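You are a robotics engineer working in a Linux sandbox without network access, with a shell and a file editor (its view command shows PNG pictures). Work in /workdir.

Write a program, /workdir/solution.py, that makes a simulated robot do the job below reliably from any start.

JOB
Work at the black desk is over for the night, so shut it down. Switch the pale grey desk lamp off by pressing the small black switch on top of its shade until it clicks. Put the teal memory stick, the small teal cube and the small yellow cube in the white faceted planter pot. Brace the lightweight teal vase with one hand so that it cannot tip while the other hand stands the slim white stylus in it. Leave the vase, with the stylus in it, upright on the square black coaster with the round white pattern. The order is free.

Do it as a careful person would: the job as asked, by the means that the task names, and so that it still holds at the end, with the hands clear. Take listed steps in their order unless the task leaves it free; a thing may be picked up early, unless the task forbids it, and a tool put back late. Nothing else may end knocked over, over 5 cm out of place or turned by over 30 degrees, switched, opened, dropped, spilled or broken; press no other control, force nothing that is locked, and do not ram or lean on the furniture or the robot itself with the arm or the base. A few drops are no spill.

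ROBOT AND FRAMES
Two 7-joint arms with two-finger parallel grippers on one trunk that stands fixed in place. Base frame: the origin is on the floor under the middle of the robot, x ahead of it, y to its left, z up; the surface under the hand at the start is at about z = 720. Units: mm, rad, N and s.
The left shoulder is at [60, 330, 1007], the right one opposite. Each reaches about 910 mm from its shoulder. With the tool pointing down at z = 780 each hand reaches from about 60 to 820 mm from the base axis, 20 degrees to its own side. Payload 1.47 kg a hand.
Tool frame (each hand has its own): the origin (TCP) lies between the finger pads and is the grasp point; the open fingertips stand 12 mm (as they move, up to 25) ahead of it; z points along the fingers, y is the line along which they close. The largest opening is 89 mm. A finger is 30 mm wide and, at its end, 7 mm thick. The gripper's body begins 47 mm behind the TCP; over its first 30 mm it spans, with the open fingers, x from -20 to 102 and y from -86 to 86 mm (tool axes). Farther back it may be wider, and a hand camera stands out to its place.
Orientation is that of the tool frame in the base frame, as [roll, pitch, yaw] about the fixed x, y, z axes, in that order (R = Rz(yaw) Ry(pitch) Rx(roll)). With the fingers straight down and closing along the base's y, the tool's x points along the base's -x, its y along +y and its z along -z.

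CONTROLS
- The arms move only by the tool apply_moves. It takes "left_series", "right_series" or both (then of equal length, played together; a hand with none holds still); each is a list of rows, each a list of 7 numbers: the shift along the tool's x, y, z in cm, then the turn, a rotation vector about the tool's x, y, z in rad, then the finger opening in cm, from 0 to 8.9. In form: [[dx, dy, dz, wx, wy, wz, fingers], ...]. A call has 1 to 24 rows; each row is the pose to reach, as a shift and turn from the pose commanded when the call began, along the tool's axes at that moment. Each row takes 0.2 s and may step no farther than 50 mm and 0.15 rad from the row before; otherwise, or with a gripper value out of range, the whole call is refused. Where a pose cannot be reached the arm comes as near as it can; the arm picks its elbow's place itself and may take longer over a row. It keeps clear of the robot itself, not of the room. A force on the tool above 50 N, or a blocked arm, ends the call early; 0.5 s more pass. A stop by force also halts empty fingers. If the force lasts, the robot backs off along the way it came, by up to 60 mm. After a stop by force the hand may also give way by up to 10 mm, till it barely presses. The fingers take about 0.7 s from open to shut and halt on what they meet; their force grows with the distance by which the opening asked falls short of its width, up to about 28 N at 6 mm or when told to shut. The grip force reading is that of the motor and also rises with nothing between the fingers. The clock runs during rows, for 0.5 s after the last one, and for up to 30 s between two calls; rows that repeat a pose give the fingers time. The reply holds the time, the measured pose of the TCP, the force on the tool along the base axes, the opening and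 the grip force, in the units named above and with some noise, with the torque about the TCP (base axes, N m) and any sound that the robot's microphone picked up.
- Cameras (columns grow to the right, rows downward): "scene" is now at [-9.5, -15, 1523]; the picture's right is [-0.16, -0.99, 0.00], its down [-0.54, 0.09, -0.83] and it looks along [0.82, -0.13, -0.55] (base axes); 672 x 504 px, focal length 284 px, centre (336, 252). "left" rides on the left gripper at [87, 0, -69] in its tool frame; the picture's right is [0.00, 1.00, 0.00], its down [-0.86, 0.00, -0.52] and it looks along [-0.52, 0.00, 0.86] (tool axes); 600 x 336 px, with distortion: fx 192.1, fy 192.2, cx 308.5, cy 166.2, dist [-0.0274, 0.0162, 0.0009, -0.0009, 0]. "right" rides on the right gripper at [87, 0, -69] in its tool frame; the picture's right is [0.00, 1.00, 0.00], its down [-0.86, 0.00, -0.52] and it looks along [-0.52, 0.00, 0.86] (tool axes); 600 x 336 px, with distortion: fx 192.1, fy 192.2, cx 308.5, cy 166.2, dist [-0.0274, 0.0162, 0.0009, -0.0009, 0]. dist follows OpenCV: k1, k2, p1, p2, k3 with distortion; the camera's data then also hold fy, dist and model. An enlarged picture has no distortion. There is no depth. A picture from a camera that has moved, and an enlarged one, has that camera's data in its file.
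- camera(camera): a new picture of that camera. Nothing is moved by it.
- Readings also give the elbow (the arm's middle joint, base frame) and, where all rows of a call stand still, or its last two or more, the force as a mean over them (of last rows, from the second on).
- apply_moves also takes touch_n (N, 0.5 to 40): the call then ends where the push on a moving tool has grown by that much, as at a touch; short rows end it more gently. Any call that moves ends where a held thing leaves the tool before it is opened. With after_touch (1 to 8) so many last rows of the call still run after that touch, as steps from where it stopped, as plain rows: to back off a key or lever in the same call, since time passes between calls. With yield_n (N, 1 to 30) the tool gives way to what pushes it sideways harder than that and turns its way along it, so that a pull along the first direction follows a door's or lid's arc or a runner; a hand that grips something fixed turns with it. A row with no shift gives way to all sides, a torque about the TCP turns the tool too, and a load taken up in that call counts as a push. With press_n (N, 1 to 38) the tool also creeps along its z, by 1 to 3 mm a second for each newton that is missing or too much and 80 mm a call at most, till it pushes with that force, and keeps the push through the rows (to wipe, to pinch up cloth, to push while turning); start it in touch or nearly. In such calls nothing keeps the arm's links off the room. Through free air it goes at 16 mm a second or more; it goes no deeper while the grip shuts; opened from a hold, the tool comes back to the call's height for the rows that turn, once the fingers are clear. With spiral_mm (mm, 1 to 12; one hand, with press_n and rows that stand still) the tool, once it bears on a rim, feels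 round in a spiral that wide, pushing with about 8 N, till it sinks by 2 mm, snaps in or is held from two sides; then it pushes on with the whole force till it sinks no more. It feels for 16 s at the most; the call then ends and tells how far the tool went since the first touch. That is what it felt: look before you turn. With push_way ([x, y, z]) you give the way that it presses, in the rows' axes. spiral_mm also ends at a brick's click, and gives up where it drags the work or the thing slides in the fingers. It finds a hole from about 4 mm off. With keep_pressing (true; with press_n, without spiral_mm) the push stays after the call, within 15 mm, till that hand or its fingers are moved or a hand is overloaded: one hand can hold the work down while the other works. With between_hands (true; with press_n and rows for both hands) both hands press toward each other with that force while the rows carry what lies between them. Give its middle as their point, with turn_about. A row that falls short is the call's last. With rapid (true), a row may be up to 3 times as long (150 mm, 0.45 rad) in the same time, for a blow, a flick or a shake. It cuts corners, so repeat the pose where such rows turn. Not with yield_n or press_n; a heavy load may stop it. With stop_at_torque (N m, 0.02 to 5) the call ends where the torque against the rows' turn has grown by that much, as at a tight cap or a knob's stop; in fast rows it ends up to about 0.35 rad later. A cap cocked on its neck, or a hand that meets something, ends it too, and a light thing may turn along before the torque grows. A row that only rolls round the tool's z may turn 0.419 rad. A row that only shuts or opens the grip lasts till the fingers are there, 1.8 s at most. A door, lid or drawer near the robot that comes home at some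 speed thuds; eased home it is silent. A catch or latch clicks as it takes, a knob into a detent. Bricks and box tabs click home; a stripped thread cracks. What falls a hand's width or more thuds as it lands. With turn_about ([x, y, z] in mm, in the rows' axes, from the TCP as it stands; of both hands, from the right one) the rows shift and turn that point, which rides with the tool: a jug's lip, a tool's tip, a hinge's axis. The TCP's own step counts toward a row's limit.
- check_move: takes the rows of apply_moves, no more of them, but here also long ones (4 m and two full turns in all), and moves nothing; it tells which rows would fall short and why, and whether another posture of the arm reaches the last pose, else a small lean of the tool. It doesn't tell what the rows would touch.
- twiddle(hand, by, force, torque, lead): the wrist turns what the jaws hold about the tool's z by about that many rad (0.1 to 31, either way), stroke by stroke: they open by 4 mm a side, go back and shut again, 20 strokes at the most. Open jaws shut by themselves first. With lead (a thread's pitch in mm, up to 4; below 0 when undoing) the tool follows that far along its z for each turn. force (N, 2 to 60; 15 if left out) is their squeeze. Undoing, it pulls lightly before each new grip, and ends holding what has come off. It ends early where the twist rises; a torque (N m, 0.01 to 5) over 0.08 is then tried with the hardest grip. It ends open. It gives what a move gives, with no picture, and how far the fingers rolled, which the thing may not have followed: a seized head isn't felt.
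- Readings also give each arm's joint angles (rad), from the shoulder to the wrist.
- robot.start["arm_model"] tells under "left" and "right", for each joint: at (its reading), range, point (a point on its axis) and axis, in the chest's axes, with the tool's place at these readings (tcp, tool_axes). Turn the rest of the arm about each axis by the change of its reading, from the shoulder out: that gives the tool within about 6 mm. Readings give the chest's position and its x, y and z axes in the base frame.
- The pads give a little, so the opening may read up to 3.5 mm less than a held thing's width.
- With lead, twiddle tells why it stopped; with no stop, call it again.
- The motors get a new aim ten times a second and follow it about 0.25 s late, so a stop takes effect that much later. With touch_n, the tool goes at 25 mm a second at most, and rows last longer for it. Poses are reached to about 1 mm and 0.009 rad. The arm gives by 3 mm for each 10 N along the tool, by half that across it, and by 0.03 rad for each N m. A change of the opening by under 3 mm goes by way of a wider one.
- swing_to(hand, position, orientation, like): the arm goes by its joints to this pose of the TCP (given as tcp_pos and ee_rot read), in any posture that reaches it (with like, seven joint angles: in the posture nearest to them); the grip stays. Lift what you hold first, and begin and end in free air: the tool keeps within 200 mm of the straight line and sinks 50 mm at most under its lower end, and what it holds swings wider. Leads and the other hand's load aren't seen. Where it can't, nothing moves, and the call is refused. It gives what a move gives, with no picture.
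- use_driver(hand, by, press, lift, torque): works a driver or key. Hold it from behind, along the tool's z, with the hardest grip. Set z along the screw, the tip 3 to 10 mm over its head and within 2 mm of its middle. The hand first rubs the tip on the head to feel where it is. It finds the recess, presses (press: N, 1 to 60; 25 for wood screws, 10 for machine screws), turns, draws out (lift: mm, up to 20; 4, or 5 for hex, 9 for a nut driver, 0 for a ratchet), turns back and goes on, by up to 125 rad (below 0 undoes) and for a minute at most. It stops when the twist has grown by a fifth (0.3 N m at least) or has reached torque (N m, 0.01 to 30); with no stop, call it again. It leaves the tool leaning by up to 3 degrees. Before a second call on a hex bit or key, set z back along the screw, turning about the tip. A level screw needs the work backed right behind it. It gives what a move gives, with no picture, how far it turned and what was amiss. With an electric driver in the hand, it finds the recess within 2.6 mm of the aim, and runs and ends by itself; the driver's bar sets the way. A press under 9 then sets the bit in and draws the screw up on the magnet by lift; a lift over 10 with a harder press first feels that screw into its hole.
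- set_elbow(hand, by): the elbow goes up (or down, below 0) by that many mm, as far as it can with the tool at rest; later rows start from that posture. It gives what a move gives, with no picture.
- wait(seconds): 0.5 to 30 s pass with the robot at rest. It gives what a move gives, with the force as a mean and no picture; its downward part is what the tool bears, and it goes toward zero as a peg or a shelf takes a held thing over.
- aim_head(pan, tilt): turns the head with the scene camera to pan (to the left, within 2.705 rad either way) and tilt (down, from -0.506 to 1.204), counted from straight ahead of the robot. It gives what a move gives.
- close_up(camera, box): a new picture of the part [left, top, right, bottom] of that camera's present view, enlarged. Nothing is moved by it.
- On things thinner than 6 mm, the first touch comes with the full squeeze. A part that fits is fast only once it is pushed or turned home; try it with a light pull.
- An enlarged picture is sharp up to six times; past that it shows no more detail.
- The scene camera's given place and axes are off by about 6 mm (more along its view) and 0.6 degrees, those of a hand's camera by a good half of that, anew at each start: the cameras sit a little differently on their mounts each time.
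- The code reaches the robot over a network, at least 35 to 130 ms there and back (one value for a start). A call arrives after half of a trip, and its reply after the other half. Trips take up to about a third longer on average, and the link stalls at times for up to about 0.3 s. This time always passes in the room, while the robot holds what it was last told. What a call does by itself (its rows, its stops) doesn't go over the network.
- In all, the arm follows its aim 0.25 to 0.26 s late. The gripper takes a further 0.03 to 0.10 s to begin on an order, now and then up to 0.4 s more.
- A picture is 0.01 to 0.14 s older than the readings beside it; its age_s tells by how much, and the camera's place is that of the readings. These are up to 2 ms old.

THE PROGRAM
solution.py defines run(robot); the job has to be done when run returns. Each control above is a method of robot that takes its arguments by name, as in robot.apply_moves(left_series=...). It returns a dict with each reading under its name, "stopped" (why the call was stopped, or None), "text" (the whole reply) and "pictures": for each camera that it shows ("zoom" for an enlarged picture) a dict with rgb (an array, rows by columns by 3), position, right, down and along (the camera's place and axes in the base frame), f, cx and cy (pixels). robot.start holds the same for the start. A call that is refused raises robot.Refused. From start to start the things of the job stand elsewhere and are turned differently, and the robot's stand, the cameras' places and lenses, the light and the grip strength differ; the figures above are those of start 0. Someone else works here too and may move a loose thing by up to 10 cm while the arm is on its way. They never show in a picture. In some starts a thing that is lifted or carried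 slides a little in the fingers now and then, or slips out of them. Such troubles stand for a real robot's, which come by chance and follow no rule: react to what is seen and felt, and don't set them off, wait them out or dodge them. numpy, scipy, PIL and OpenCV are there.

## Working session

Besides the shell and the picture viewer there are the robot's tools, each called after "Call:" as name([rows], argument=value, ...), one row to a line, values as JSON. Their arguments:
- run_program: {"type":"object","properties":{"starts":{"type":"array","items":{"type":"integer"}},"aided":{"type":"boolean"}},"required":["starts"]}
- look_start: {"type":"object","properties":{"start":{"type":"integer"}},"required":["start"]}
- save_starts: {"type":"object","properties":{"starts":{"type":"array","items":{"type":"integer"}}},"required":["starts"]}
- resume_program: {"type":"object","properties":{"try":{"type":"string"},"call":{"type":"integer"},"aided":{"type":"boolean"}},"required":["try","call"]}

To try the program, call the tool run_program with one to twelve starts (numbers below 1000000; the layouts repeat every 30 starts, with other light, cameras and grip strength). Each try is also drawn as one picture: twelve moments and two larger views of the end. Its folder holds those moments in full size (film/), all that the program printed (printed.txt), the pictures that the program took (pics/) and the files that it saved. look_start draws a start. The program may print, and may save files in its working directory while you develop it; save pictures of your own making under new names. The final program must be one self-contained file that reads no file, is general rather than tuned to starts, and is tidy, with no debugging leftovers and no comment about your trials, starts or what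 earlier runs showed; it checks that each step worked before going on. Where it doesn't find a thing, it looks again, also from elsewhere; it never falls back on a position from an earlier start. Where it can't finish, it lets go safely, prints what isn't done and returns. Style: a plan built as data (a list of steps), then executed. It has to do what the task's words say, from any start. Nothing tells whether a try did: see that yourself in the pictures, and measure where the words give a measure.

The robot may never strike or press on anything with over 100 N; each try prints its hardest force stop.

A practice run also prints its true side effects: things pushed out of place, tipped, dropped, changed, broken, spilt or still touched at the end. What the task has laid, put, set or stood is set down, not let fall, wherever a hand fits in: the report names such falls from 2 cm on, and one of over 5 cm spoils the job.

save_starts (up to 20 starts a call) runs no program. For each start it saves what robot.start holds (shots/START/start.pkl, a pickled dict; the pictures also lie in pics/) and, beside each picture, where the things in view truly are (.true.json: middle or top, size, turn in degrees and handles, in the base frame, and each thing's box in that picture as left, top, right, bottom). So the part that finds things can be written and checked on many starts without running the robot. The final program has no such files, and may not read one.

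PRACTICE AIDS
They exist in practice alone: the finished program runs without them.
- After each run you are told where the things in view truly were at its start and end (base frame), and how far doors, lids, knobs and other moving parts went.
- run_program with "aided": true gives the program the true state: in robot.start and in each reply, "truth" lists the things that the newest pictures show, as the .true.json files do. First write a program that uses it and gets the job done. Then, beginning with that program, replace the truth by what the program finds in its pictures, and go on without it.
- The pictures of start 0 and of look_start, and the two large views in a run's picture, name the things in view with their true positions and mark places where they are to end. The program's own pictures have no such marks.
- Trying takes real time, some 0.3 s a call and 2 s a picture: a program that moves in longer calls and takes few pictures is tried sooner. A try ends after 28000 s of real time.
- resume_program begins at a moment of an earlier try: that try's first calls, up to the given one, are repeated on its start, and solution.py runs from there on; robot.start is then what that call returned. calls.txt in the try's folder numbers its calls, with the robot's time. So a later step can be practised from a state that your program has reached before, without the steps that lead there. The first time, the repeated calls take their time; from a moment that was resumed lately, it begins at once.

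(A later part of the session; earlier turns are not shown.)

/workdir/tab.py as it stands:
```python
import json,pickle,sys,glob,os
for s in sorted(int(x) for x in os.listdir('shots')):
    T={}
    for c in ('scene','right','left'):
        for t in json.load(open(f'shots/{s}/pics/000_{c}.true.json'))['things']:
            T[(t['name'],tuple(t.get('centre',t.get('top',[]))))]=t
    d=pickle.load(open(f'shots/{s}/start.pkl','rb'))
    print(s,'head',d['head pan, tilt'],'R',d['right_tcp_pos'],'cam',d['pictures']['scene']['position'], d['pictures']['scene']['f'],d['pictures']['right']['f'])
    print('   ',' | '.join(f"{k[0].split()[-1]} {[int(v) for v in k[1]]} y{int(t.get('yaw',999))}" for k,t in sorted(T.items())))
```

```bash
cd /workdir; python3 tab.py | tail -20; python3 -c "
from PIL import Image
for k,ss in enumerate([range(10,19),range(19,28)]):
    W=Image.new('RGB',(672*3,504*3))
    for i,s in enumerate(ss):
        W.paste(Image.open(f'shots/{s}/pics/000_scene.png'),(672*(i%3),504*(i//3)))
    W.save(f'pics/m{k}.png')
"
```

```text
20 head [-0.08, 0.661] R [326.9, -330.0, 1229.3] cam [ -11.3   -7.3 1515.8] 244.8 192.1
    coaster [536, -115, 722] y-5 | head [709, -545, 1331] y999 | laptop [603, 206, 949] y-102 | lid [708, 184, 1131] y999 | roll [475, -565, 1080] y-90 | stick [247, -15, 724] y161 | box [348, -525, 1074] y-86 | planter [405, -69, 752] y-91 | vase [477, -309, 780] y-85 | stylus [315, -156, 724] y176 | cube [374, 11, 731] y-13 | cube [385, -213, 731] y-42
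21 head [-0.148, 0.597] R [327.0, -330.1, 1229.6] cam [  -9.7  -13.9 1521.8] 273.9 192.1
    coaster [638, -156, 722] y-98 | roll [525, -615, 1080] y-90 | stick [411, -142, 724] y152 | box [398, -575, 1074] y-86 | planter [520, -150, 752] y-90 | vase [466, -278, 780] y112 | stylus [345, -170, 724] y99 | cube [350, -5, 731] y-121 | cube [412, 4, 731] y-143
22 head [-0.579, 0.607] R [327.0, -330.2, 1229.2] cam [ -24.2  -50.9 1520.8] 260.7 192.1
    coaster [590, -260, 722] y-90 | head [748, -269, 1303] y999 | roll [475, -665, 1080] y-90 | stick [382, -222, 724] y-2 | box [348, -625, 1074] y-86 | planter [585, -146, 752] y-154 | vase [406, -316, 780] y-59 | stylus [330, -134, 724] y159 | cube [269, -219, 731] y26 | cube [519, -275, 731] y126
23 head [-0.311, 0.651] R [327.0, -330.1, 1229.6] cam [ -15.   -28.  1516.8] 238.6 192.1
    coaster [582, -234, 722] y93 | button [528, -680, 1089] y999 | head [709, -495, 1331] y999 | laptop [603, 256, 949] y-102 | lid [708, 234, 1131] y999 | roll [475, -515, 1080] y-90 | stick [360, 87, 724] y-8 | box [348, -475, 1074] y-86 | planter [497, 16, 752] y5 | vase [465, -234, 780] y-29 | stylus [323, -143, 724] y-115 | cube [256, 162, 731] y134 | cube [290, 51, 731] y-7
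24 head [0.066, 0.611] R [327.1, -330.0, 1229.4] cam [  -9.3    6.1 1520.6] 261.6 192.1
    coaster [640, -160, 722] y-90 | laptop [653, 206, 949] y-102 | roll [525, -565, 1080] y-90 | stick [399, -77, 724] y-119 | box [398, -525, 1074] y-86 | planter [505, -124, 752] y-176 | vase [485, -261, 780] y-22 | stylus [323, -101, 724] y-76 | cube [457, -49, 731] y68 | cube [658, -52, 731] y-99
25 head [-0.524, 0.639] R [327.1, -330.0, 1229.4] cam [ -22.5  -46.  1517.9] 235.9 192.1
    coaster [587, -207, 722] y-97 | head [709, -545, 1331] y999 | laptop [603, 206, 949] y-102 | lid [708, 184, 1131] y999 | roll [475, -565, 1080] y-90 | stick [344, -49, 724] y45 | box [348, -525, 1074] y-86 | planter [473, -175, 752] y110 | vase [341, -289, 780] y-41 | stylus [300, -120, 724] y173 | cube [256, 35, 731] y-88 | cube [591, -62, 731] y158
26 head [-0.415, 0.578] R [326.8, -329.9, 1229.5] cam [ -16.   -38.  1523.5] 257.2 192.1
    coaster [479, -173, 722] y77 | head [748, -219, 1303] y999 | laptop [603, 156, 949] y-102 | lid [708, 134, 1131] y999 | roll [475, -615, 1080] y-90 | stick [349, -197, 724] y-115 | box [348, -575, 1074] y-86 | planter [579, -344, 752] y131 | vase [460, -300, 780] y-90 | stylus [323, -370, 724] y-180 | cube [300, -191, 731] y159 | cube [476, -76, 731] y-162
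27 head [-0.319, 0.641] R [326.9, -330.0, 1229.2] cam [ -14.9  -28.8 1517.7] 256.6 192.1
    coaster [569, -208, 722] y-96 | button [528, -680, 1089] y999 | head [709, -495, 1331] y999 | laptop [603, 256, 949] y-102 | lid [708, 234, 1131] y999 | roll [475, -515, 1080] y-90 | stick [397, 71, 724] y-149 | box [348, -475, 1074] y-86 | planter [416, -34, 752] y138 | vase [460, -200, 780] y-90 | stylus [323, -176, 724] y146 | cube [269, -12, 731] y-142 | cube [558, -17, 731] y88
28 head [0.091, 0.672] R [327.1, -330.0, 1229.4] cam [ -11.8    8.2 1515. ] 238.6 192.1
    coaster [590, -160, 722] y-90 | head [709, -545, 1331] y999 | laptop [603, 206, 949] y-102 | lid [708, 184, 1131] y999 | roll [475, -565, 1080] y-90 | stick [394, -37, 724] y118 | box [348, -525, 1074] y-86 | planter [460, -151, 752] y-30 | vase [572, -264, 780] y89 | stylus [276, -145, 724] y-99 | cube [241, 145, 731] y80 | cube [401, 48, 731] y-48
29 head [-0.752, 0.541] R [186.2, -710.2, 1229.4] cam [ -32.6  -64.9 1526.9] 267.1 192.1
    coaster [650, -445, 722] y-130 | bed [283, -990, 1138] y999 | arm [302, -1041, 1334] y999 | button [101, -946, 1103] y999 | button [73, -974, 1103] y999 | button [140, -890, 1089] y999 | head [399, -887, 1331] y999 | roll [219, -735, 1080] y-135 | stick [495, -168, 724] y-31 | box [158, -617, 1074] y-131 | jug [-65, -854, 1165] y-135 | planter [517, -364, 752] y-170 | vase [368, -441, 780] y130 | stylus [377, -344, 724] y-135 | cube [406, -226, 731] y-8 | cube [496, -470, 731] y-54
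```

View /workdir/pics/m0.png

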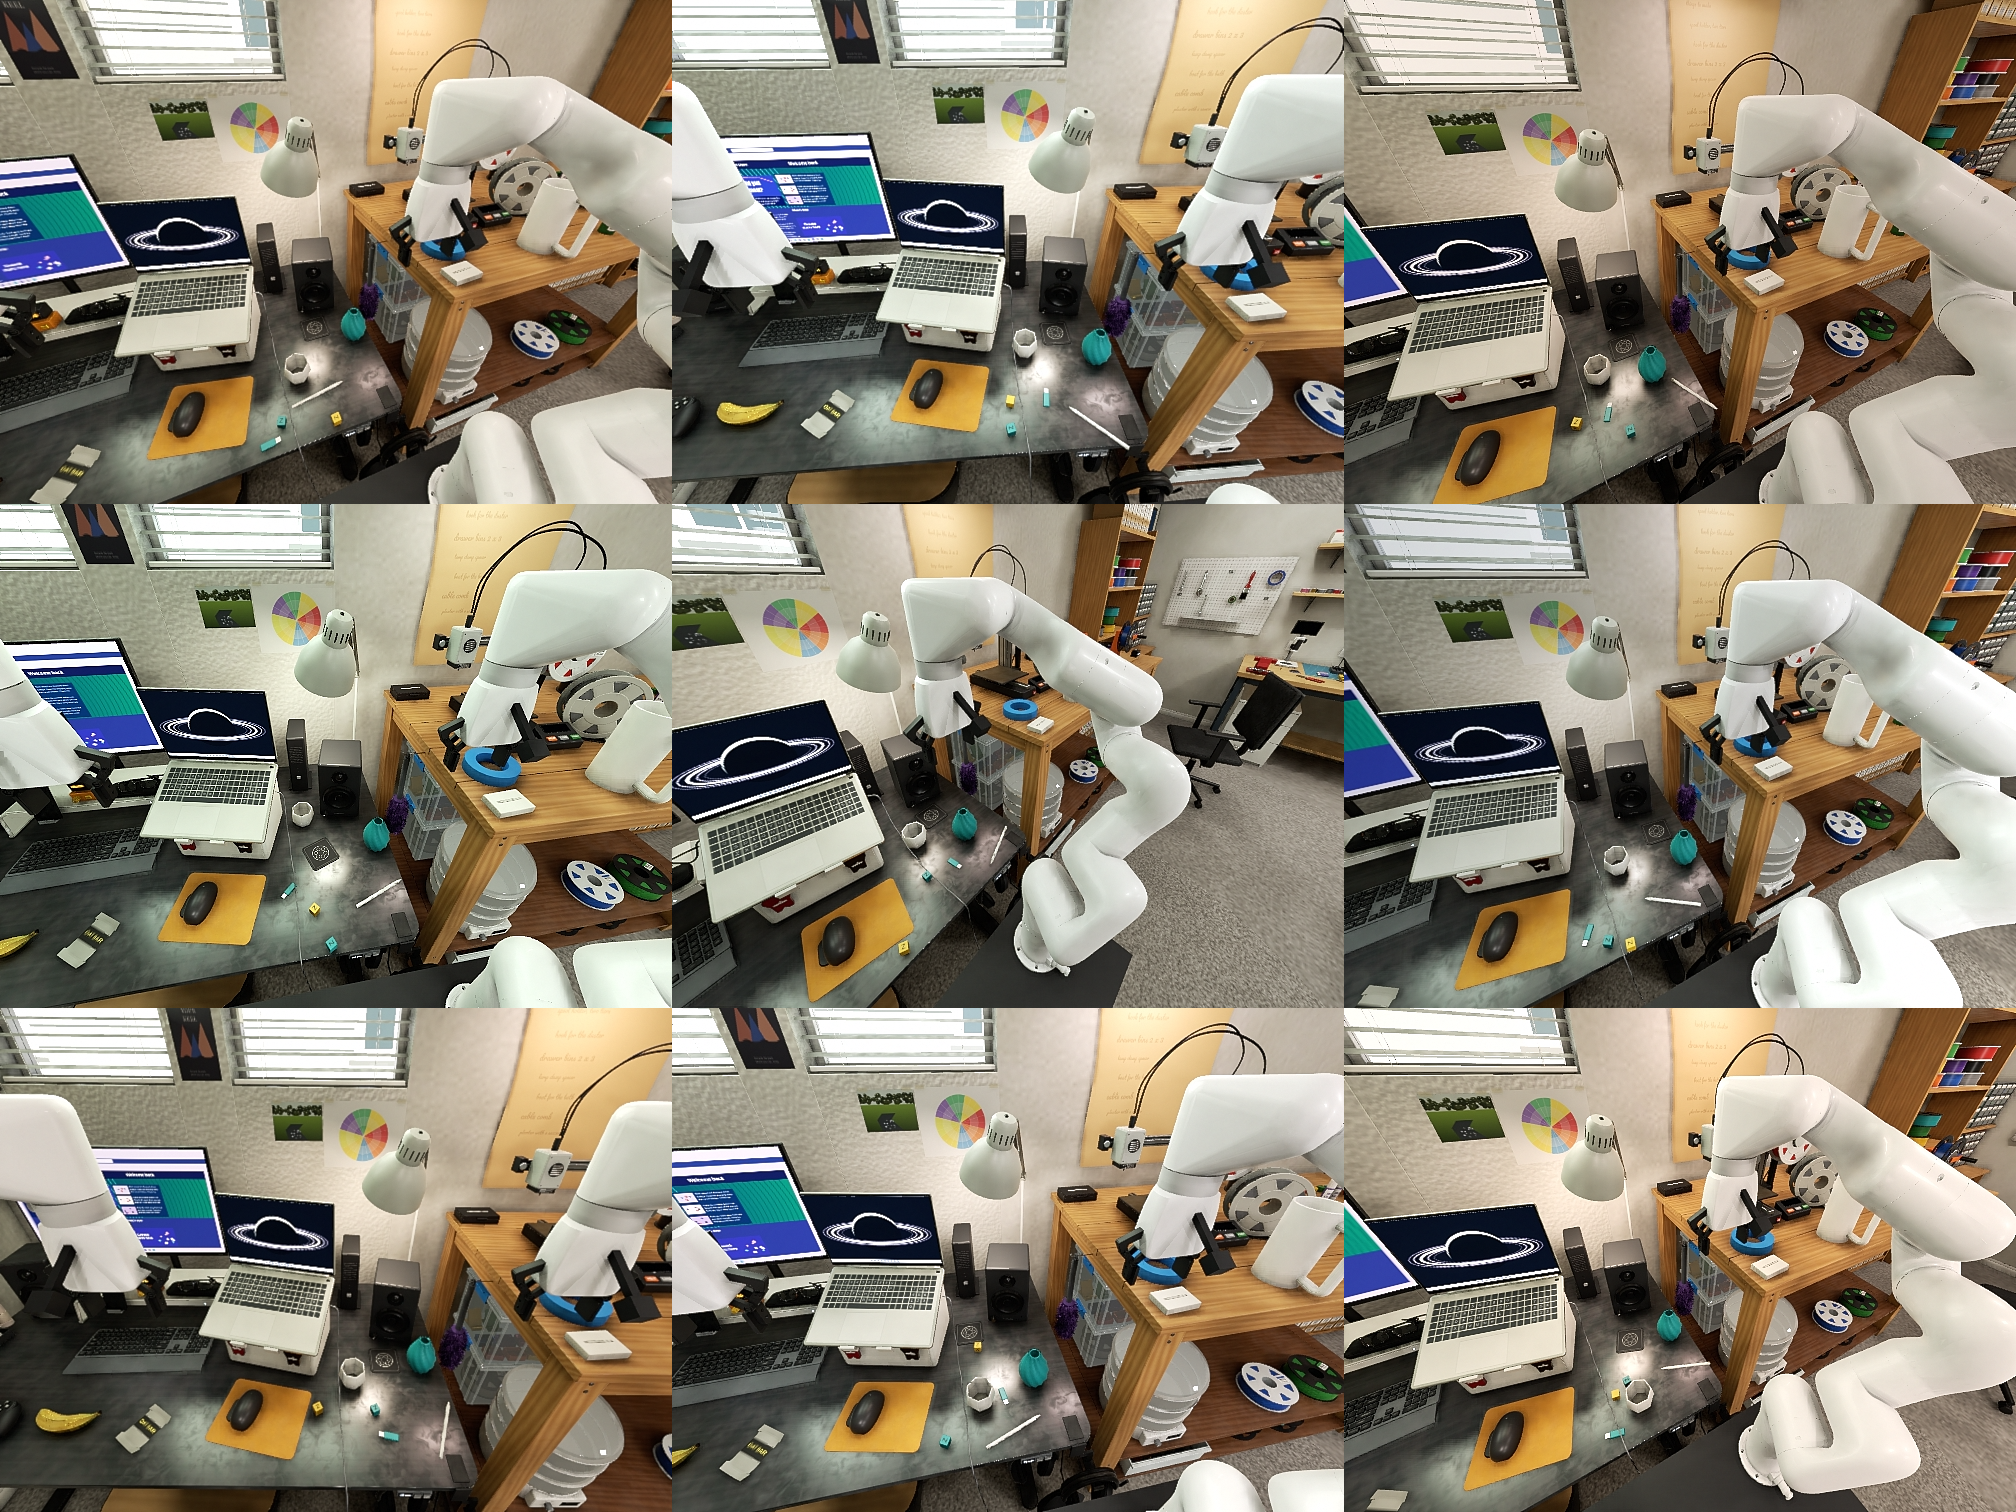

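```bash
cd /workdir; python3 -c "
from PIL import Image
W=Image.new('RGB',(672*3,504*2))
for i,s in enumerate([29,26,22]):
    W.paste(Image.open(f'shots/{s}/pics/000_scene.png'),(672*i,0))
W.paste(Image.open(f'shots/29/pics/000_right.png'),(0,504))
W.paste(Image.open(f'shots/29/pics/000_left.png'),(672,504))
W.paste(Image.open(f'shots/14/pics/000_right.png'),(672*2,504))
W.save(f'pics/m0.png')
import pickle
d=pickle.load(open('shots/29/start.pkl','rb')); print(d['text']); print(d['arm_model'])
"; cat shots/22/pics/*.true.json | tr '}' '\n' | grep -i head; cat shots/*/pics/*.true.json | tr '}' '\n' | grep -i lamp
```

```text
time: 0.0
left_tcp_pos: [327.1, 329.8, 1229.6]
left_ee_rot: [3.141, 0.0, 3.142]
left_ft_force: [-0.2, 0.6, -0.4]
left_ft_torque: [0.03, 0.0, 0.03]
left_opening: 88.7
left_grip_force: 0.1
left_joint angles: [1.564, -0.915, -0.569, 1.688, -0.559, 2.203, -2.304]
left_elbow: [84.3, 533.1, 1221.3]
right_tcp_pos: [186.2, -710.2, 1229.4]
right_ee_rot: [-3.142, 0.0, -3.142]
right_ft_force: [-0.8, -0.8, -0.1]
right_ft_torque: [-0.02, -0.01, -0.02]
right_opening: 89.0
right_grip_force: 0.0
right_joint angles: [-0.901, -0.122, -0.307, 1.396, -0.038, 1.861, 1.925]
right_elbow: [56.9, -352.3, 1302.7]
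chest position: [-0.2, 0.1, 1007.0]
chest axes: [[1.0, 0.0, 0.0], [0.0, 1.0, 0.0], [0.0, 0.0, 1.0]]
head pan, tilt: [-0.752, 0.541]
{'left': {'at': [1.56312, -0.91438, -0.56915, 1.68808, -0.55798, 2.20313, -2.30436], 'range': [[-3.05433, 3.05433], [-2.02458, 2.05949], [-3.05433, 3.05433], [-0.05236, 3.15905], [-3.05433, 3.05433], [-1.65806, 3.10669], [-3.05433, 3.05433]], 'point': [[60.0, 330.0, 0.0], [60.0, 330.0, 0.0], [58.2, 562.1, 178.8], [86.7, 535.3, 213.9], [276.1, 386.5, 469.4], [276.1, 386.5, 469.4], [327.0, 330.0, 372.4]], 'axis': [[0.0, 0.0, -1.0], [1.0, 0.0077, 0.0], [0.0061, -0.7921, -0.6103], [0.8398, 0.3355, -0.4269], [-0.5399, 0.599, -0.5913], [0.7428, 0.6696, 0.0001], [-0.0003, 0.0001, 1.0]], 'slides': [False, False, False, False, False, False, False], 'tcp': [327.0, 330.0, 222.6], 'tool_axes': [[-1.0, -0.0001, -0.0003], [-0.0001, 1.0, -0.0001], [0.0003, -0.0001, -1.0]]}, 'right': {'at': [-0.90007, -0.12235, -0.30683, 1.39679, -0.0384, 1.8607, 1.92527], 'range': [[-3.05433, 3.05433], [-2.02458, 2.05949], [-3.05433, 3.05433], [-0.05236, 3.15905], [-3.05433, 3.05433], [-1.65806, 3.10669], [-3.05433, 3.05433]], 'point': [[60.0, -330.0, 0.0], [60.0, -330.0, 0.0], [37.8, -302.0, 290.8], [56.2, -350.8, 296.9], [159.8, -638.7, 469.2], [159.8, -638.7, 469.2], [186.2, -710.0, 372.2]], 'axis': [[0.0, 0.0, 1.0], [0.7834, 0.6215, 0.0], [-0.0758, 0.0956, 0.9925], [0.9331, 0.3577, 0.0368], [0.333, -0.8984, 0.2863], [0.9376, 0.3476, 0.0001], [0.0003, -0.0004, -1.0]], 'slides': [False, False, False, False, False, False, False], 'tcp': [186.3, -710.1, 222.4], 'tool_axes': [[-1.0, -0.0006, -0.0003], [-0.0006, 1.0, -0.0004], [0.0003, -0.0004, -1.0]]}}
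, {"name": "desk lamp head", "centre": [748.0, -269.0, 1303.0], "handles": [[716.0, -288.0, 1383.0]], "moves": "turns", "axis": [-0.42, -0.91, 0.0], "pivot": [752.0, -327.0, 1405.0], "now": 28.0, "shut_open": [-25.0, 30.0]
, {"name": "desk lamp head", "centre": [748.0, -269.0, 1303.0], "handles": [[716.0, -288.0, 1383.0]], "moves": "turns", "axis": [-0.42, -0.91, 0.0], "pivot": [752.0, -327.0, 1405.0], "now": 28.0, "shut_open": [-25.0, 30.0]
, {"name": "desk lamp head", "centre": [748.0, -269.0, 1303.0], "handles": [[716.0, -288.0, 1383.0]], "moves": "turns", "axis": [-0.42, -0.91, 0.0], "pivot": [752.0, -327.0, 1405.0], "now": 28.0, "shut_open": [-25.0, 30.0], "box": [218, 112, 282, 198]
, {"name": "desk lamp head", "centre": [748.0, -269.0, 1303.0], "handles": [[716.0, -288.0, 1383.0]], "moves": "turns", "axis": [-0.42, -0.91, 0.0], "pivot": [752.0, -327.0, 1405.0], "now": 28.0, "shut_open": [-25.0, 30.0]
, {"name": "desk lamp head", "centre": [748.0, -269.0, 1303.0], "handles": [[716.0, -288.0, 1383.0]], "moves": "turns", "axis": [-0.42, -0.91, 0.0], "pivot": [752.0, -327.0, 1405.0], "now": 28.0, "shut_open": [-25.0, 30.0]
, {"name": "desk lamp head", "centre": [748.0, -269.0, 1303.0], "handles": [[716.0, -288.0, 1383.0]], "moves": "turns", "axis": [-0.42, -0.91, 0.0], "pivot": [752.0, -327.0, 1405.0], "now": 28.0, "shut_open": [-25.0, 30.0], "box": [218, 112, 282, 198]
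, {"name": "desk lamp head", "centre": [748.0, -219.0, 1303.0], "handles": [[716.0, -238.0, 1383.0]], "moves": "turns", "axis": [-0.42, -0.91, 0.0], "pivot": [752.0, -277.0, 1405.0], "now": 28.0, "shut_open": [-25.0, 30.0]
, {"name": "desk lamp head", "centre": [748.0, -219.0, 1303.0], "handles": [[716.0, -238.0, 1383.0]], "moves": "turns", "axis": [-0.42, -0.91, 0.0], "pivot": [752.0, -277.0, 1405.0], "now": 28.0, "shut_open": [-25.0, 30.0]
, {"name": "desk lamp head", "centre": [748.0, -219.0, 1303.0], "handles": [[716.0, -238.0, 1383.0]], "moves": "turns", "axis": [-0.42, -0.91, 0.0], "pivot": [752.0, -277.0, 1405.0], "now": 28.0, "shut_open": [-25.0, 30.0], "box": [249, 121, 311, 205]
```

View /workdir/pics/m0.png

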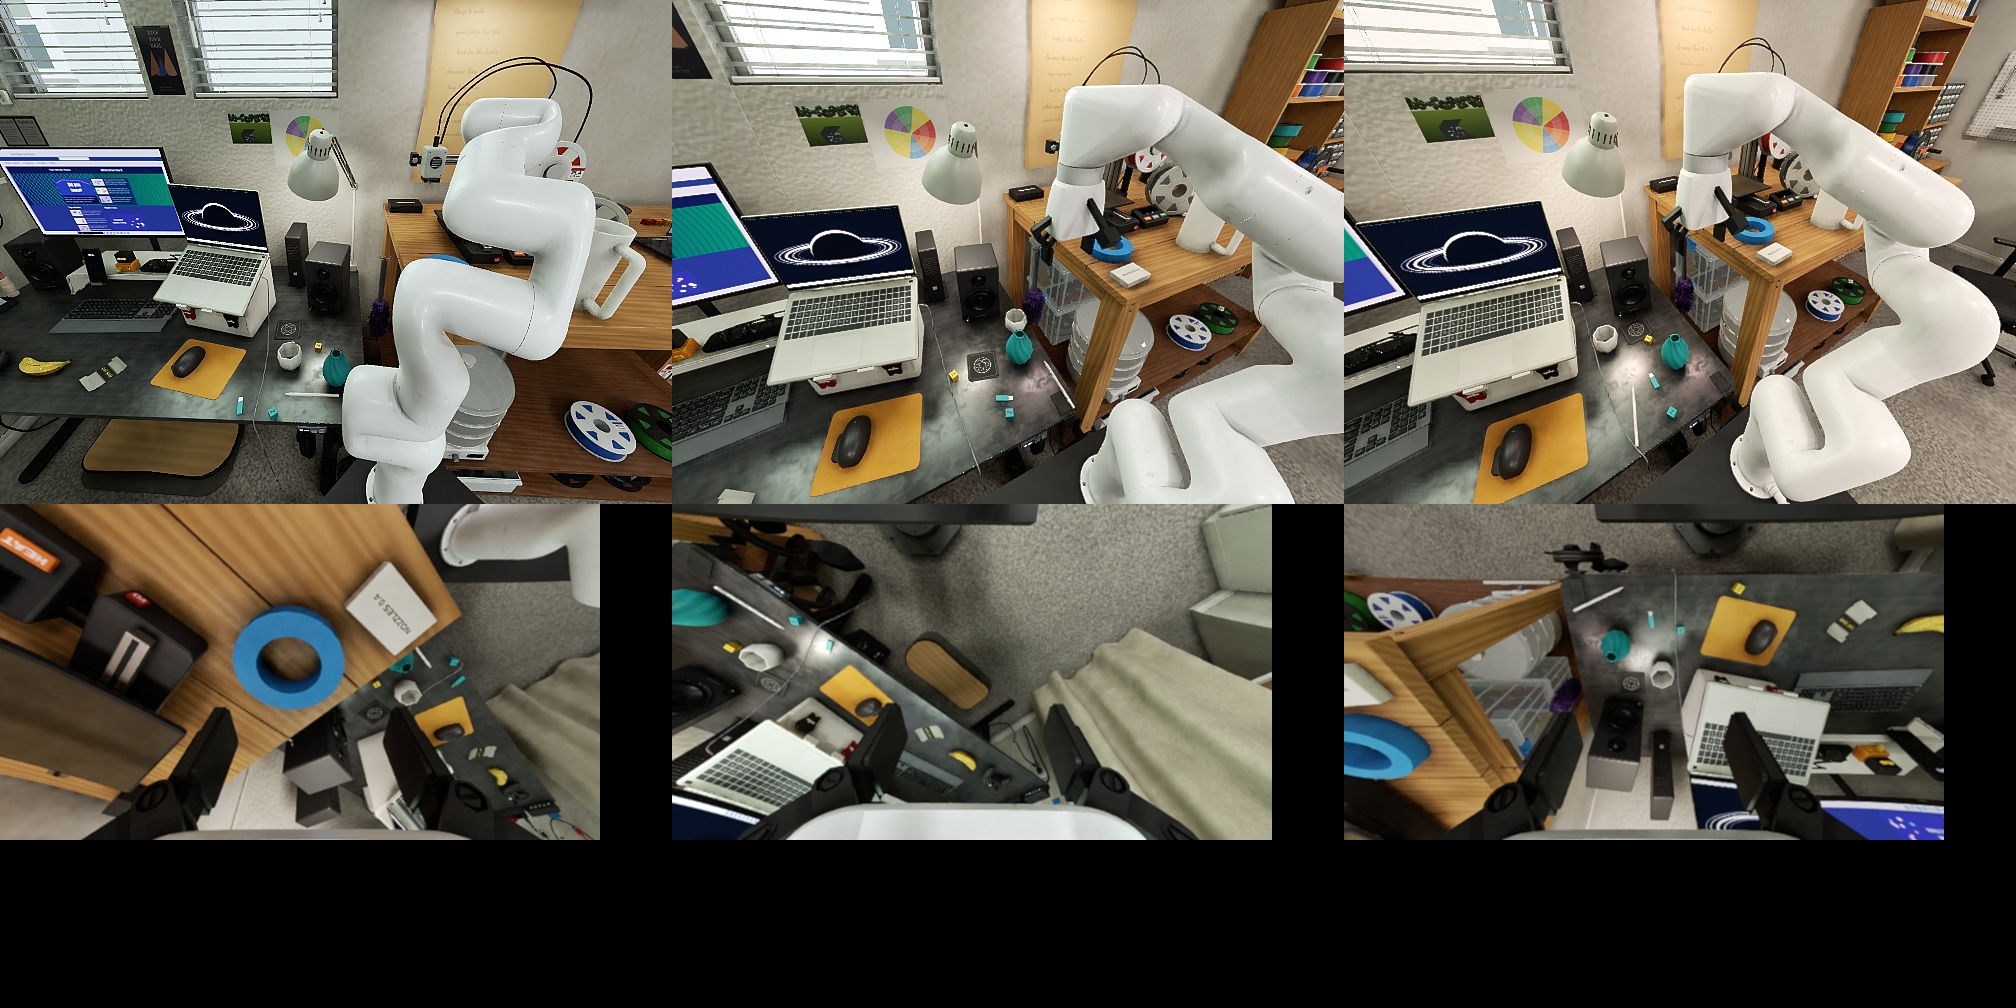

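```bash
cd /workdir; cat > solution.py <<'E'
import time, pickle, os, numpy as np
def run(robot):
    s=robot.start
    print(os.getcwd(), os.listdir('.'), [m for m in dir(robot) if not m.startswith('_')])
    print(s.get('truth'))
    def T(name,**k):
        t=time.time(); r=getattr(robot,name)(**k)
        print(name,k if 'series' not in str(k) else '', 'real %.1f'%(time.time()-t),'sim',r.get('time'),{c:(p['rgb'].shape,p['f'],p['cx'],p['cy']) for c,p in r.get('pictures',{}).items()}, list(r.keys()))
        return r
    r=T('close_up',camera='scene',box=[310,90,430,200]); print(r['text'])
    T('close_up',camera='scene',box=[310,295,430,380])
    T('close_up',camera='scene',box=[320,370,440,455])
    T('close_up',camera='scene',box=[440,160,600,290])
    T('close_up',camera='scene',box=[0,190,130,330])
    r=T('camera',camera='scene'); print(r['text'])
    r=T('check_move',right_series=[[-10,15,25,0,0,0,8.9]]); print(r['text'])
    rows=[[-10*k/8,15*k/8,25*k/8,0,0,0,8.9] for k in range(1,9)]
    r=T('apply_moves',right_series=rows); print(r['text'])
    r=T('close_up',camera='right',box=[200,50,420,220]); print(r['text'])
    r=T('apply_moves',right_series=[[0,0,0,0,0,0,2.2]]); print(r['text'])
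    r=T('close_up',camera='scene',box=[310,250,430,380])
    r=T('apply_moves',right_series=[[0,0,0,0,0,0,0]]); print(r['text'])
    r=T('set_elbow',hand='right',by=40); print(r['text'])
    r=T('swing_to',hand='right',position=[400,-150,1000],orientation=[3.14159,0,-1.57]); print(r['text'])
    r=T('aim_head',pan=-0.3,tilt=0.3); print(r['text'])
    r=T('wait',seconds=1); print(r['text']); print(r.get('truth'))
E
```

```text
(no output)
```

Call:
run_program(starts=[0], aided=true)

```text
start 0: the program ran to its end; ended at 15 s after 16 calls; force stops 0; side effects: none; picture: runs/003_start0/film.png
truly, at the start (base frame, mm): memory stick middle [425.0, -111.0, 724.0], turned -102.0 degrees; printed planter middle [654.0, -98.0, 752.0], turned 104.0 degrees; test cube middle [302.0, -164.0, 731.0], turned -117.0 degrees; test cube middle [539.0, -99.0, 731.0], turned -95.0 degrees; printed vase middle [551.0, -315.0, 780.0], turned -164.0 degrees; stylus middle [407.0, -230.0, 724.0], turned 81.0 degrees; coaster middle [640.0, -210.0, 722.0], turned -90.0 degrees; nozzle box middle [398.0, -575.0, 1074.0], turned -86.0 degrees; masking tape roll middle [525.0, -615.0, 1080.0], turned -90.0 degrees
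truly, at the end (base frame, mm): memory stick middle [425.0, -111.0, 724.0], turned -102.0 degrees; printed planter middle [654.0, -98.0, 752.0], turned 104.0 degrees; test cube middle [302.0, -164.0, 731.0], turned -117.0 degrees; test cube middle [539.0, -99.0, 731.0], turned -95.0 degrees; printed vase middle [551.0, -315.0, 780.0], turned -164.0 degrees; stylus middle [407.0, -230.0, 724.0], turned 81.0 degrees; coaster middle [640.0, -210.0, 722.0], turned -90.0 degrees; laptop power button middle [714.0, -20.0, 998.0], slid to -0.0 (shut 0.0, open 2.0); magnet clip middle [574.0, 83.0, 818.0], turned -102.0 degrees; laptop middle [653.0, 156.0, 949.0], turned -102.0 degrees; powered speaker volume dial middle [726.0, -186.0, 746.0], turned to 0.0 degrees (shut 0.0, open 210.0); mouse pad middle [450.0, 163.0, 721.0], turned -101.0 degrees; nozzle box middle [398.0, -575.0, 1074.0], turned -86.0 degrees; mouse middle [462.0, 211.0, 745.0], turned -104.0 degrees; powered speaker middle [808.0, -257.0, 846.0], turned -102.0 degrees
truly, parts that move: desk lamp switch slides from 0 (shut) to 2 (open) mm: -0 at the start, -0 to -0 on the way, -0 at the end; desk up button slides from 0 (shut) to 2 (open) mm: -0 at the start, -0 to -0 on the way, -0 at the end; powered speaker volume dial turns from 0 (shut) to 210 (open) degrees: 0 at the start, 0 to 0 on the way, 0 at the end; laptop power button slides from 0 (shut) to 2 (open) mm: -0 at the start, -0 to -0 on the way, -0 at the end
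0, 0.0], [0.0, 0.0, 1.0]]
head pan, tilt: [-0.3, 0.302]
[{'name': 'memory stick', 'centre': [425.0, -111.0, 724.0], 'size': [53.0, 18.0, 8.0], 'yaw': -102.0, 'tilt': 0, 'foot_top_z': [720.0, 728.0]}, {'name': 'printed planter', 'centre': [654.0, -98.0, 752.0], 'size': [86.0, 84.0, 65.0], 'yaw': 104.0, 'tilt': 0, 'foot_top_z': [720.0, 785.0]}, {'name': 'test cube', 'centre': [302.0, -164.0, 731.0], 'size': [22.0, 22.0, 22.0], 'yaw': -117.0, 'tilt': 0, 'foot_top_z': [720.0, 742.0]}, {'name': 'test cube', 'centre': [539.0, -99.0, 731.0], 'size': [22.0, 22.0, 22.0], 'yaw': -95.0, 'tilt': 0, 'foot_top_z': [720.0, 742.0]}, {'name': 'printed vase', 'centre': [551.0, -315.0, 780.0], 'size': [84.0, 82.0, 120.0], 'yaw': -164.0, 'tilt': 0, 'foot_top_z': [720.0, 840.0]}, {'name': 'stylus', 'centre': [407.0, -230.0, 724.0], 'size': [166.0, 9.0, 9.0], 'yaw': 81.0, 'tilt': 0, 'foot_top_z': [720.0, 729.0]}, {'name': 'coaster', 'centre': [640.0, -210.0, 722.0], 'size': [100.0, 100.0, 4.0], 'yaw': -90.0, 'tilt': 0, 'foot_top_z': [720.0, 724.0]}, {'name': 'laptop power button', 'centre': [714.0, -20.0, 998.0], 'handles': [[713.0, -20.0, 1001.0]], 'moves': 'slides', 'axis': [0.41, -0.09, -0.91], 'now': -0.0, 'shut_open': [0.0, 2.0]}, {'name': 'magnet clip', 'centre': [574.0, 83.0, 818.0], 'size': [59.0, 72.0, 14.0], 'yaw': -102.0, 'tilt': 90, 'foot_top_z': [782.0, 854.0]}, {'name': 'desk up button', 'centre': [276.0, -264.0, 688.0], 'handles': [[273.0, -264.0, 688.0]], 'moves': 'slides', 'axis': [1.0, 0.0, 0.0], 'now': -0.0, 'shut_open': [0.0, 2.0]}, {'name': 'laptop', 'centre': [653.0, 156.0, 949.0], 'size': [356.0, 246.0, 12.0], 'yaw': -102.0, 'tilt': 25, 'foot_top_z': [892.0, 1006.0]}, {'name': 'powered speaker volume dial', 'centre': [726.0, -186.0, 746.0], 'handles': [[725.0, -186.0, 746.0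]], 'moves': 'turns', 'axis': [0.98, -0.21, 0.0], 'pivot': [736.0, -188.0, 746.0], 'now': 0.0, 'shut_open': [0.0, 210.0]}, {'name': 'mouse pad', 'centre': [450.0, 163.0, 721.0], 'size': [245.0, 190.0, 3.0], 'yaw': -101.0, 'tilt': 0, 'foot_top_z': [720.0, 723.0]}, {'name': 'nozzle box', 'centre': [398.0, -575.0, 1074.0], 'size': [90.0, 60.0, 18.0], 'yaw': -86.0, 'tilt': 0, 'foot_top_z': [1065.0, 1083.0]}, {'name': 'mouse', 'centre': [462.0, 211.0, 745.0], 'size': [85.0, 115.0, 44.0], 'yaw': -104.0, 'tilt': 0, 'foot_top_z': [723.0, 767.0]}, {'name': 'powered speaker', 'centre': [808.0, -257.0, 846.0], 'size': [152.0, 170.0, 252.0], 'yaw': -102.0, 'tilt': 0, 'foot_top_z': [720.0, 972.0]}]
```

```bash
cd /workdir; ls -R runs/003_start0; cat runs/003_start0/calls.txt; cut -c1-420 runs/003_start0/printed.txt | grep -v "^left\|^chest\|^head" | head -120
```

```text
runs/003_start0:
calls.txt
film
film.png
pics
printed.txt
solution.py

runs/003_start0/film:
00_0s.png
01_0s.png
02_1s.png
03_1s.png
04_1s.png
05_7s.png
06_7s.png
07_12s.png
08_12s.png
09_12s.png
10_15s.png
11_15s.png

runs/003_start0/pics:
000_left.json
000_left.png
000_right.json
000_right.png
000_scene.json
000_scene.png
001_zoom.json
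001_zoom.png
002_zoom.json
002_zoom.png
003_zoom.json
003_zoom.png
004_zoom.json
004_zoom.png
005_zoom.json
005_zoom.png
006_scene.json
006_scene.png
009_zoom.json
009_zoom.png
011_zoom.json
011_zoom.png
1 0.1 s close_up
2 0.2 s close_up
3 0.3 s close_up
4 0.5 s close_up
5 0.6 s close_up
6 0.7 s camera
7 0.8 s check_move
8 3.0 s apply_moves
9 3.1 s close_up
10 4.3 s apply_moves
11 4.4 s close_up
12 5.4 s apply_moves
13 6.5 s set_elbow
14 11.6 s swing_to
15 12.9 s aim_head
16 14.5 s wait
/workdir/runs/003_start0 ['.link', 'solution.py', 'printed.txt', 'pics'] ['Refused', 'start']
[{'name': 'memory stick', 'centre': [425.0, -111.0, 724.0], 'size': [53.0, 18.0, 8.0], 'yaw': -102.0, 'tilt': 0, 'foot_top_z': [720.0, 728.0]}, {'name': 'printed planter', 'centre': [654.0, -98.0, 752.0], 'size': [86.0, 84.0, 65.0], 'yaw': 104.0, 'tilt': 0, 'foot_top_z': [720.0, 785.0]}, {'name': 'test cube', 'centre': [302.0, -164.0, 731.0], 'size': [22.0, 22.0, 22.0], 'yaw': -117.0, 'tilt': 0, 'foot_top_z': [720.0,
close_up {'camera': 'scene', 'box': [310, 90, 430, 200]} real 2.1 sim None {'zoom': ((504, 672, 3), 1300.3, 180.2, 742.3)} ['stopped', 'text', '4.58 times; it has an f, cx and cy of its own', 'truth', 'pictures']
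4.58 times; it has an f, cx and cy of its own
close_up {'camera': 'scene', 'box': [310, 295, 430, 380]} real 1.7 sim None {'zoom': ((504, 672, 3), 1589.2, 145.6, -226.8)} ['stopped', 'text', '5.60 times; it has an f, cx and cy of its own', 'truth', 'pictures']
close_up {'camera': 'scene', 'box': [320, 370, 440, 455]} real 1.9 sim None {'zoom': ((504, 672, 3), 1589.2, 89.6, -646.8)} ['stopped', 'text', '5.60 times; it has an f, cx and cy of its own', 'truth', 'pictures']
close_up {'camera': 'scene', 'box': [440, 160, 600, 290]} real 1.6 sim None {'zoom': ((504, 672, 3), 1100.2, -377.4, 356.7)} ['stopped', 'text', '3.88 times; it has an f, cx and cy of its own', 'truth', 'pictures']
close_up {'camera': 'scene', 'box': [0, 190, 130, 330]} real 1.8 sim None {'zoom': ((504, 672, 3), 1021.6, 1209.6, 223.2)} ['stopped', 'text', '3.60 times; it has an f, cx and cy of its own', 'truth', 'pictures']
camera {'camera': 'scene'} real 1.6 sim None {'scene': ((504, 672, 3), 283.8, 336.0, 252.0)} ['stopped', 'text', 'taken', 'truth', 'pictures']
taken
check_move  real 0.4 sim None {} ['stopped', 'text', 'every row is in reach', 'truth', 'pictures']
every row is in reach
apply_moves  real 4.5 sim 3.0 {} ['stopped', 'text', 'time', 'left_tcp_pos', 'left_ee_rot', 'left_ft_force', 'left_ft_torque', 'left_opening', 'left_grip_force', 'left_joint angles', 'left_elbow', 'right_tcp_pos', 'right_ee_rot', 'right_ft_force', 'right_ft_torque', 'right_opening', 'right_grip_force', 'right_joint angles', 'right_elbow', "right joints allow a turn about the tool's z of", 'chest position', 'chest axe
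time: 3.0
right_tcp_pos: [426.5, -180.4, 980.6]
right_ee_rot: [-3.138, -0.003, 3.14]
right_ft_force: [0.5, -0.9, 0.4]
right_ft_torque: [0.0, -0.02, 0.02]
right_opening: 89.2
right_grip_force: 0.0
right_joint angles: [1.19, -0.344, -0.723, 2.257, -0.246, 1.162, -2.543]
right_elbow: [69.8, -400.5, 1293.9]
right joints allow a turn about the tool's z of: [5.76, -1.222]
close_up {'camera': 'right', 'box': [200, 50, 420, 220]} real 1.8 sim None {'zoom': ((332, 600, 3), 370.5, 296.5, 227.2)} ['stopped', 'text', '1.93 times; it has an f, cx and cy of its own', 'truth', 'pictures']
1.93 times; it has an f, cx and cy of its own
apply_moves  real 2.4 sim 4.3 {} ['stopped', 'text', 'time', 'left_tcp_pos', 'left_ee_rot', 'left_ft_force', 'left_mean force', 'left_ft_torque', 'left_opening', 'left_grip_force', 'left_joint angles', 'left_elbow', 'right_tcp_pos', 'right_ee_rot', 'right_ft_force', 'right_mean force', 'right_ft_torque', 'right_opening', 'right_grip_force', 'right_joint angles', 'right_elbow', "right joints allow a turn about the too
time: 4.3
right_tcp_pos: [426.3, -180.2, 980.1]
right_ee_rot: [-3.14, 0.0, -3.142]
right_ft_force: [-0.8, 0.0, -0.9]
right_mean force: [-0.01, 0.26, -0.15]
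right_ft_torque: [0.0, 0.01, 0.0]
right_opening: 21.8
right_grip_force: 0.1
right_joint angles: [1.189, -0.347, -0.721, 2.262, -0.248, 1.157, -2.541]
right_elbow: [68.2, -401.3, 1295.9]
right joints allow a turn about the tool's z of: [5.76, -1.222]
close_up {'camera': 'scene', 'box': [310, 250, 430, 380]} real 1.9 sim None {'zoom': ((504, 672, 3), 1100.2, 204.2, 7.8)} ['stopped', 'text', '3.88 times; it has an f, cx and cy of its own', 'truth', 'pictures']
apply_moves  real 2.0 sim 5.4 {} ['stopped', 'text', 'time', 'left_tcp_pos', 'left_ee_rot', 'left_ft_force', 'left_mean force', 'left_ft_torque', 'left_opening', 'left_grip_force', 'left_joint angles', 'left_elbow', 'right_tcp_pos', 'right_ee_rot', 'right_ft_force', 'right_mean force', 'right_ft_torque', 'right_opening', 'right_grip_force', 'right_joint angles', 'right_elbow', "right joints allow a turn about the too
time: 5.4
right_tcp_pos: [426.3, -180.2, 980.1]
right_ee_rot: [-3.14, 0.0, -3.142]
right_ft_force: [0.2, -0.2, -0.1]
right_mean force: [0.2, -0.09, 0.07]
right_ft_torque: [-0.01, 0.0, 0.01]
right_opening: 0.2
right_grip_force: 23.2
right_joint angles: [1.189, -0.347, -0.721, 2.262, -0.248, 1.157, -2.541]
right_elbow: [68.2, -401.3, 1295.9]
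right joints allow a turn about the tool's z of: [5.76, -1.222]
set_elbow {'hand': 'right', 'by': 40} real 1.8 sim 6.5 {} ['stopped', 'text', 'time', 'left_tcp_pos', 'left_ee_rot', 'left_ft_force', 'left_ft_torque', 'left_opening', 'left_grip_force', 'left_joint angles', 'left_elbow', 'right_tcp_pos', 'right_ee_rot', 'right_ft_force', 'right_ft_torque', 'right_opening', 'right_grip_force', 'right_joint angles', 'right_elbow', 'right hand out of reach, approached as far as the arm
time: 6.5
right_tcp_pos: [426.3, -180.3, 980.1]
right_ee_rot: [3.141, 0.0, -3.142]
right_ft_force: [-0.3, 0.5, 0.2]
right_ft_torque: [0.02, -0.02, 0.04]
right_opening: 0.2
right_grip_force: 22.7
right_joint angles: [0.995, -0.302, -0.552, 2.265, -0.173, 1.143, -2.606]
right_elbow: [58.1, -383.9, 1297.1]
right hand out of reach, approached as far as the arm can: row 1
swing_to {'hand': 'right', 'position': [400, -150, 1000], 'orientation': [3.14159, 0, -1.57]} real 11.1 sim 11.6 {} ['stopped', 'text', 'time', 'left_tcp_pos', 'left_ee_rot', 'left_ft_force', 'left_ft_torque', 'left_opening', 'left_grip_force', 'left_joint angles', 'left_elbow', 'right_tcp_pos', 'right_ee_rot', 'right_ft_force', 'right_ft_torque', 'right_opening', 'right_grip_force', 'right_joint angles', 'right_elbo
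time: 11.6
right_tcp_pos: [399.8, -150.3, 1000.0]
right_ee_rot: [-3.14, 0.0, -1.574]
right_ft_force: [0.3, -0.6, 0.0]
right_ft_torque: [0.02, -0.01, 0.02]
right_opening: 0.2
right_grip_force: 22.5
right_joint angles: [-1.107, -1.107, 1.054, 2.175, 0.899, 1.677, 1.272]
right_elbow: [-11.8, -84.6, 1159.8]
aim_head {'pan': -0.3, 'tilt': 0.3} real 3.3 sim 12.9 {} ['stopped', 'text', 'time', 'left_tcp_pos', 'left_ee_rot', 'left_ft_force', 'left_ft_torque', 'left_opening', 'left_grip_force', 'left_joint angles', 'left_elbow', 'right_tcp_pos', 'right_ee_rot', 'right_ft_force', 'right_ft_torque', 'right_opening', 'right_grip_force', 'right_joint angles', 'right_elbow', 'chest position', 'chest axes', 'head pan, tilt', 'trut
time: 12.9
right_tcp_pos: [399.6, -150.3, 1000.1]
right_ee_rot: [-3.14, 0.0, -1.572]
right_ft_force: [-0.2, -0.2, 0.0]
right_ft_torque: [0.0, 0.0, 0.0]
right_opening: 0.2
right_grip_force: 22.4
right_joint angles: [-1.105, -1.107, 1.054, 2.176, 0.899, 1.677, 1.271]
right_elbow: [-12.8, -85.2, 1159.3]
wait {'seconds': 1} real 3.6 sim 14.5 {} ['stopped', 'text', 'time', 'left_tcp_pos', 'left_ee_rot', 'left_ft_force', 'left_mean force', 'left_ft_torque', 'left_opening', 'left_grip_force', 'left_joint angles', 'left_elbow', 'right_tcp_pos', 'right_ee_rot', 'right_ft_force', 'right_mean force', 'right_ft_torque', 'right_opening', 'right_grip_force', 'right_joint angles', 'right_elbow', 'chest position', 'chest axes', 
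time: 14.5
right_tcp_pos: [399.6, -150.3, 1000.1]
right_ee_rot: [-3.14, 0.0, -1.572]
right_ft_force: [-1.2, -0.1, -0.5]
right_mean force: [-0.14, 0.16, 0.04]
right_ft_torque: [0.02, 0.02, 0.03]
right_opening: 0.2
right_grip_force: 22.3
right_joint angles: [-1.105, -1.107, 1.054, 2.175, 0.899, 1.677, 1.271]
right_elbow: [-12.8, -85.2, 1159.3]
[{'name': 'memory stick', 'centre': [425.0, -111.0, 724.0], 'size': [53.0, 18.0, 8.0], 'yaw': -102.0, 'tilt': 0, 'foot_top_z': [720.0, 728.0]}, {'name': 'printed planter', 'centre': [654.0, -98.0, 752.0], 'size': [86.0, 84.0, 65.0], 'yaw': 104.0, 'tilt': 0, 'foot_top_z': [720.0, 785.0]}, {'name': 'test cube', 'centre': [302.0, -164.0, 731.0], 'size': [22.0, 22.0, 22.0], 'yaw': -117.0, 'tilt': 0, 'foot_top_z': [720.0,
```

```bash
cd /workdir; cat > mont.py <<'E'
import sys
from PIL import Image, ImageDraw
def mont(files,out='pics/m.png',cols=3,w=None):
    ims=[Image.open(f).convert('RGB') for f in files]
    if w: ims=[i.resize((w,int(i.height*w/i.width)),Image.LANCZOS) for i in ims]
    W=max(i.width for i in ims);H=max(i.height for i in ims)
    cols=min(cols,len(ims))
    M=Image.new('RGB',(W*cols,H*((len(ims)+cols-1)//cols)))
    for k,(i,f) in enumerate(zip(ims,files)):
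        ImageDraw.Draw(i).text((3,3),f.split('/')[-1],fill=(255,0,255))
        M.paste(i,(W*(k%cols),H*(k//cols)))
    M.save(out)
if __name__=='__main__':
    a=sys.argv[1:]; cols=3; w=None
    while a[0].startswith('-'):
        if a[0][1]=='c': cols=int(a[0][2:])
        if a[0][1]=='w': w=int(a[0][2:])
        a=a[1:]
    mont(a,cols=cols,w=w)
E
cd runs/003_start0/pics; cd /workdir; python3 mont.py runs/003_start0/pics/00{1,2,3,4,9}_zoom.png runs/003_start0/pics/011_zoom.png
```

```text
(no output)
```

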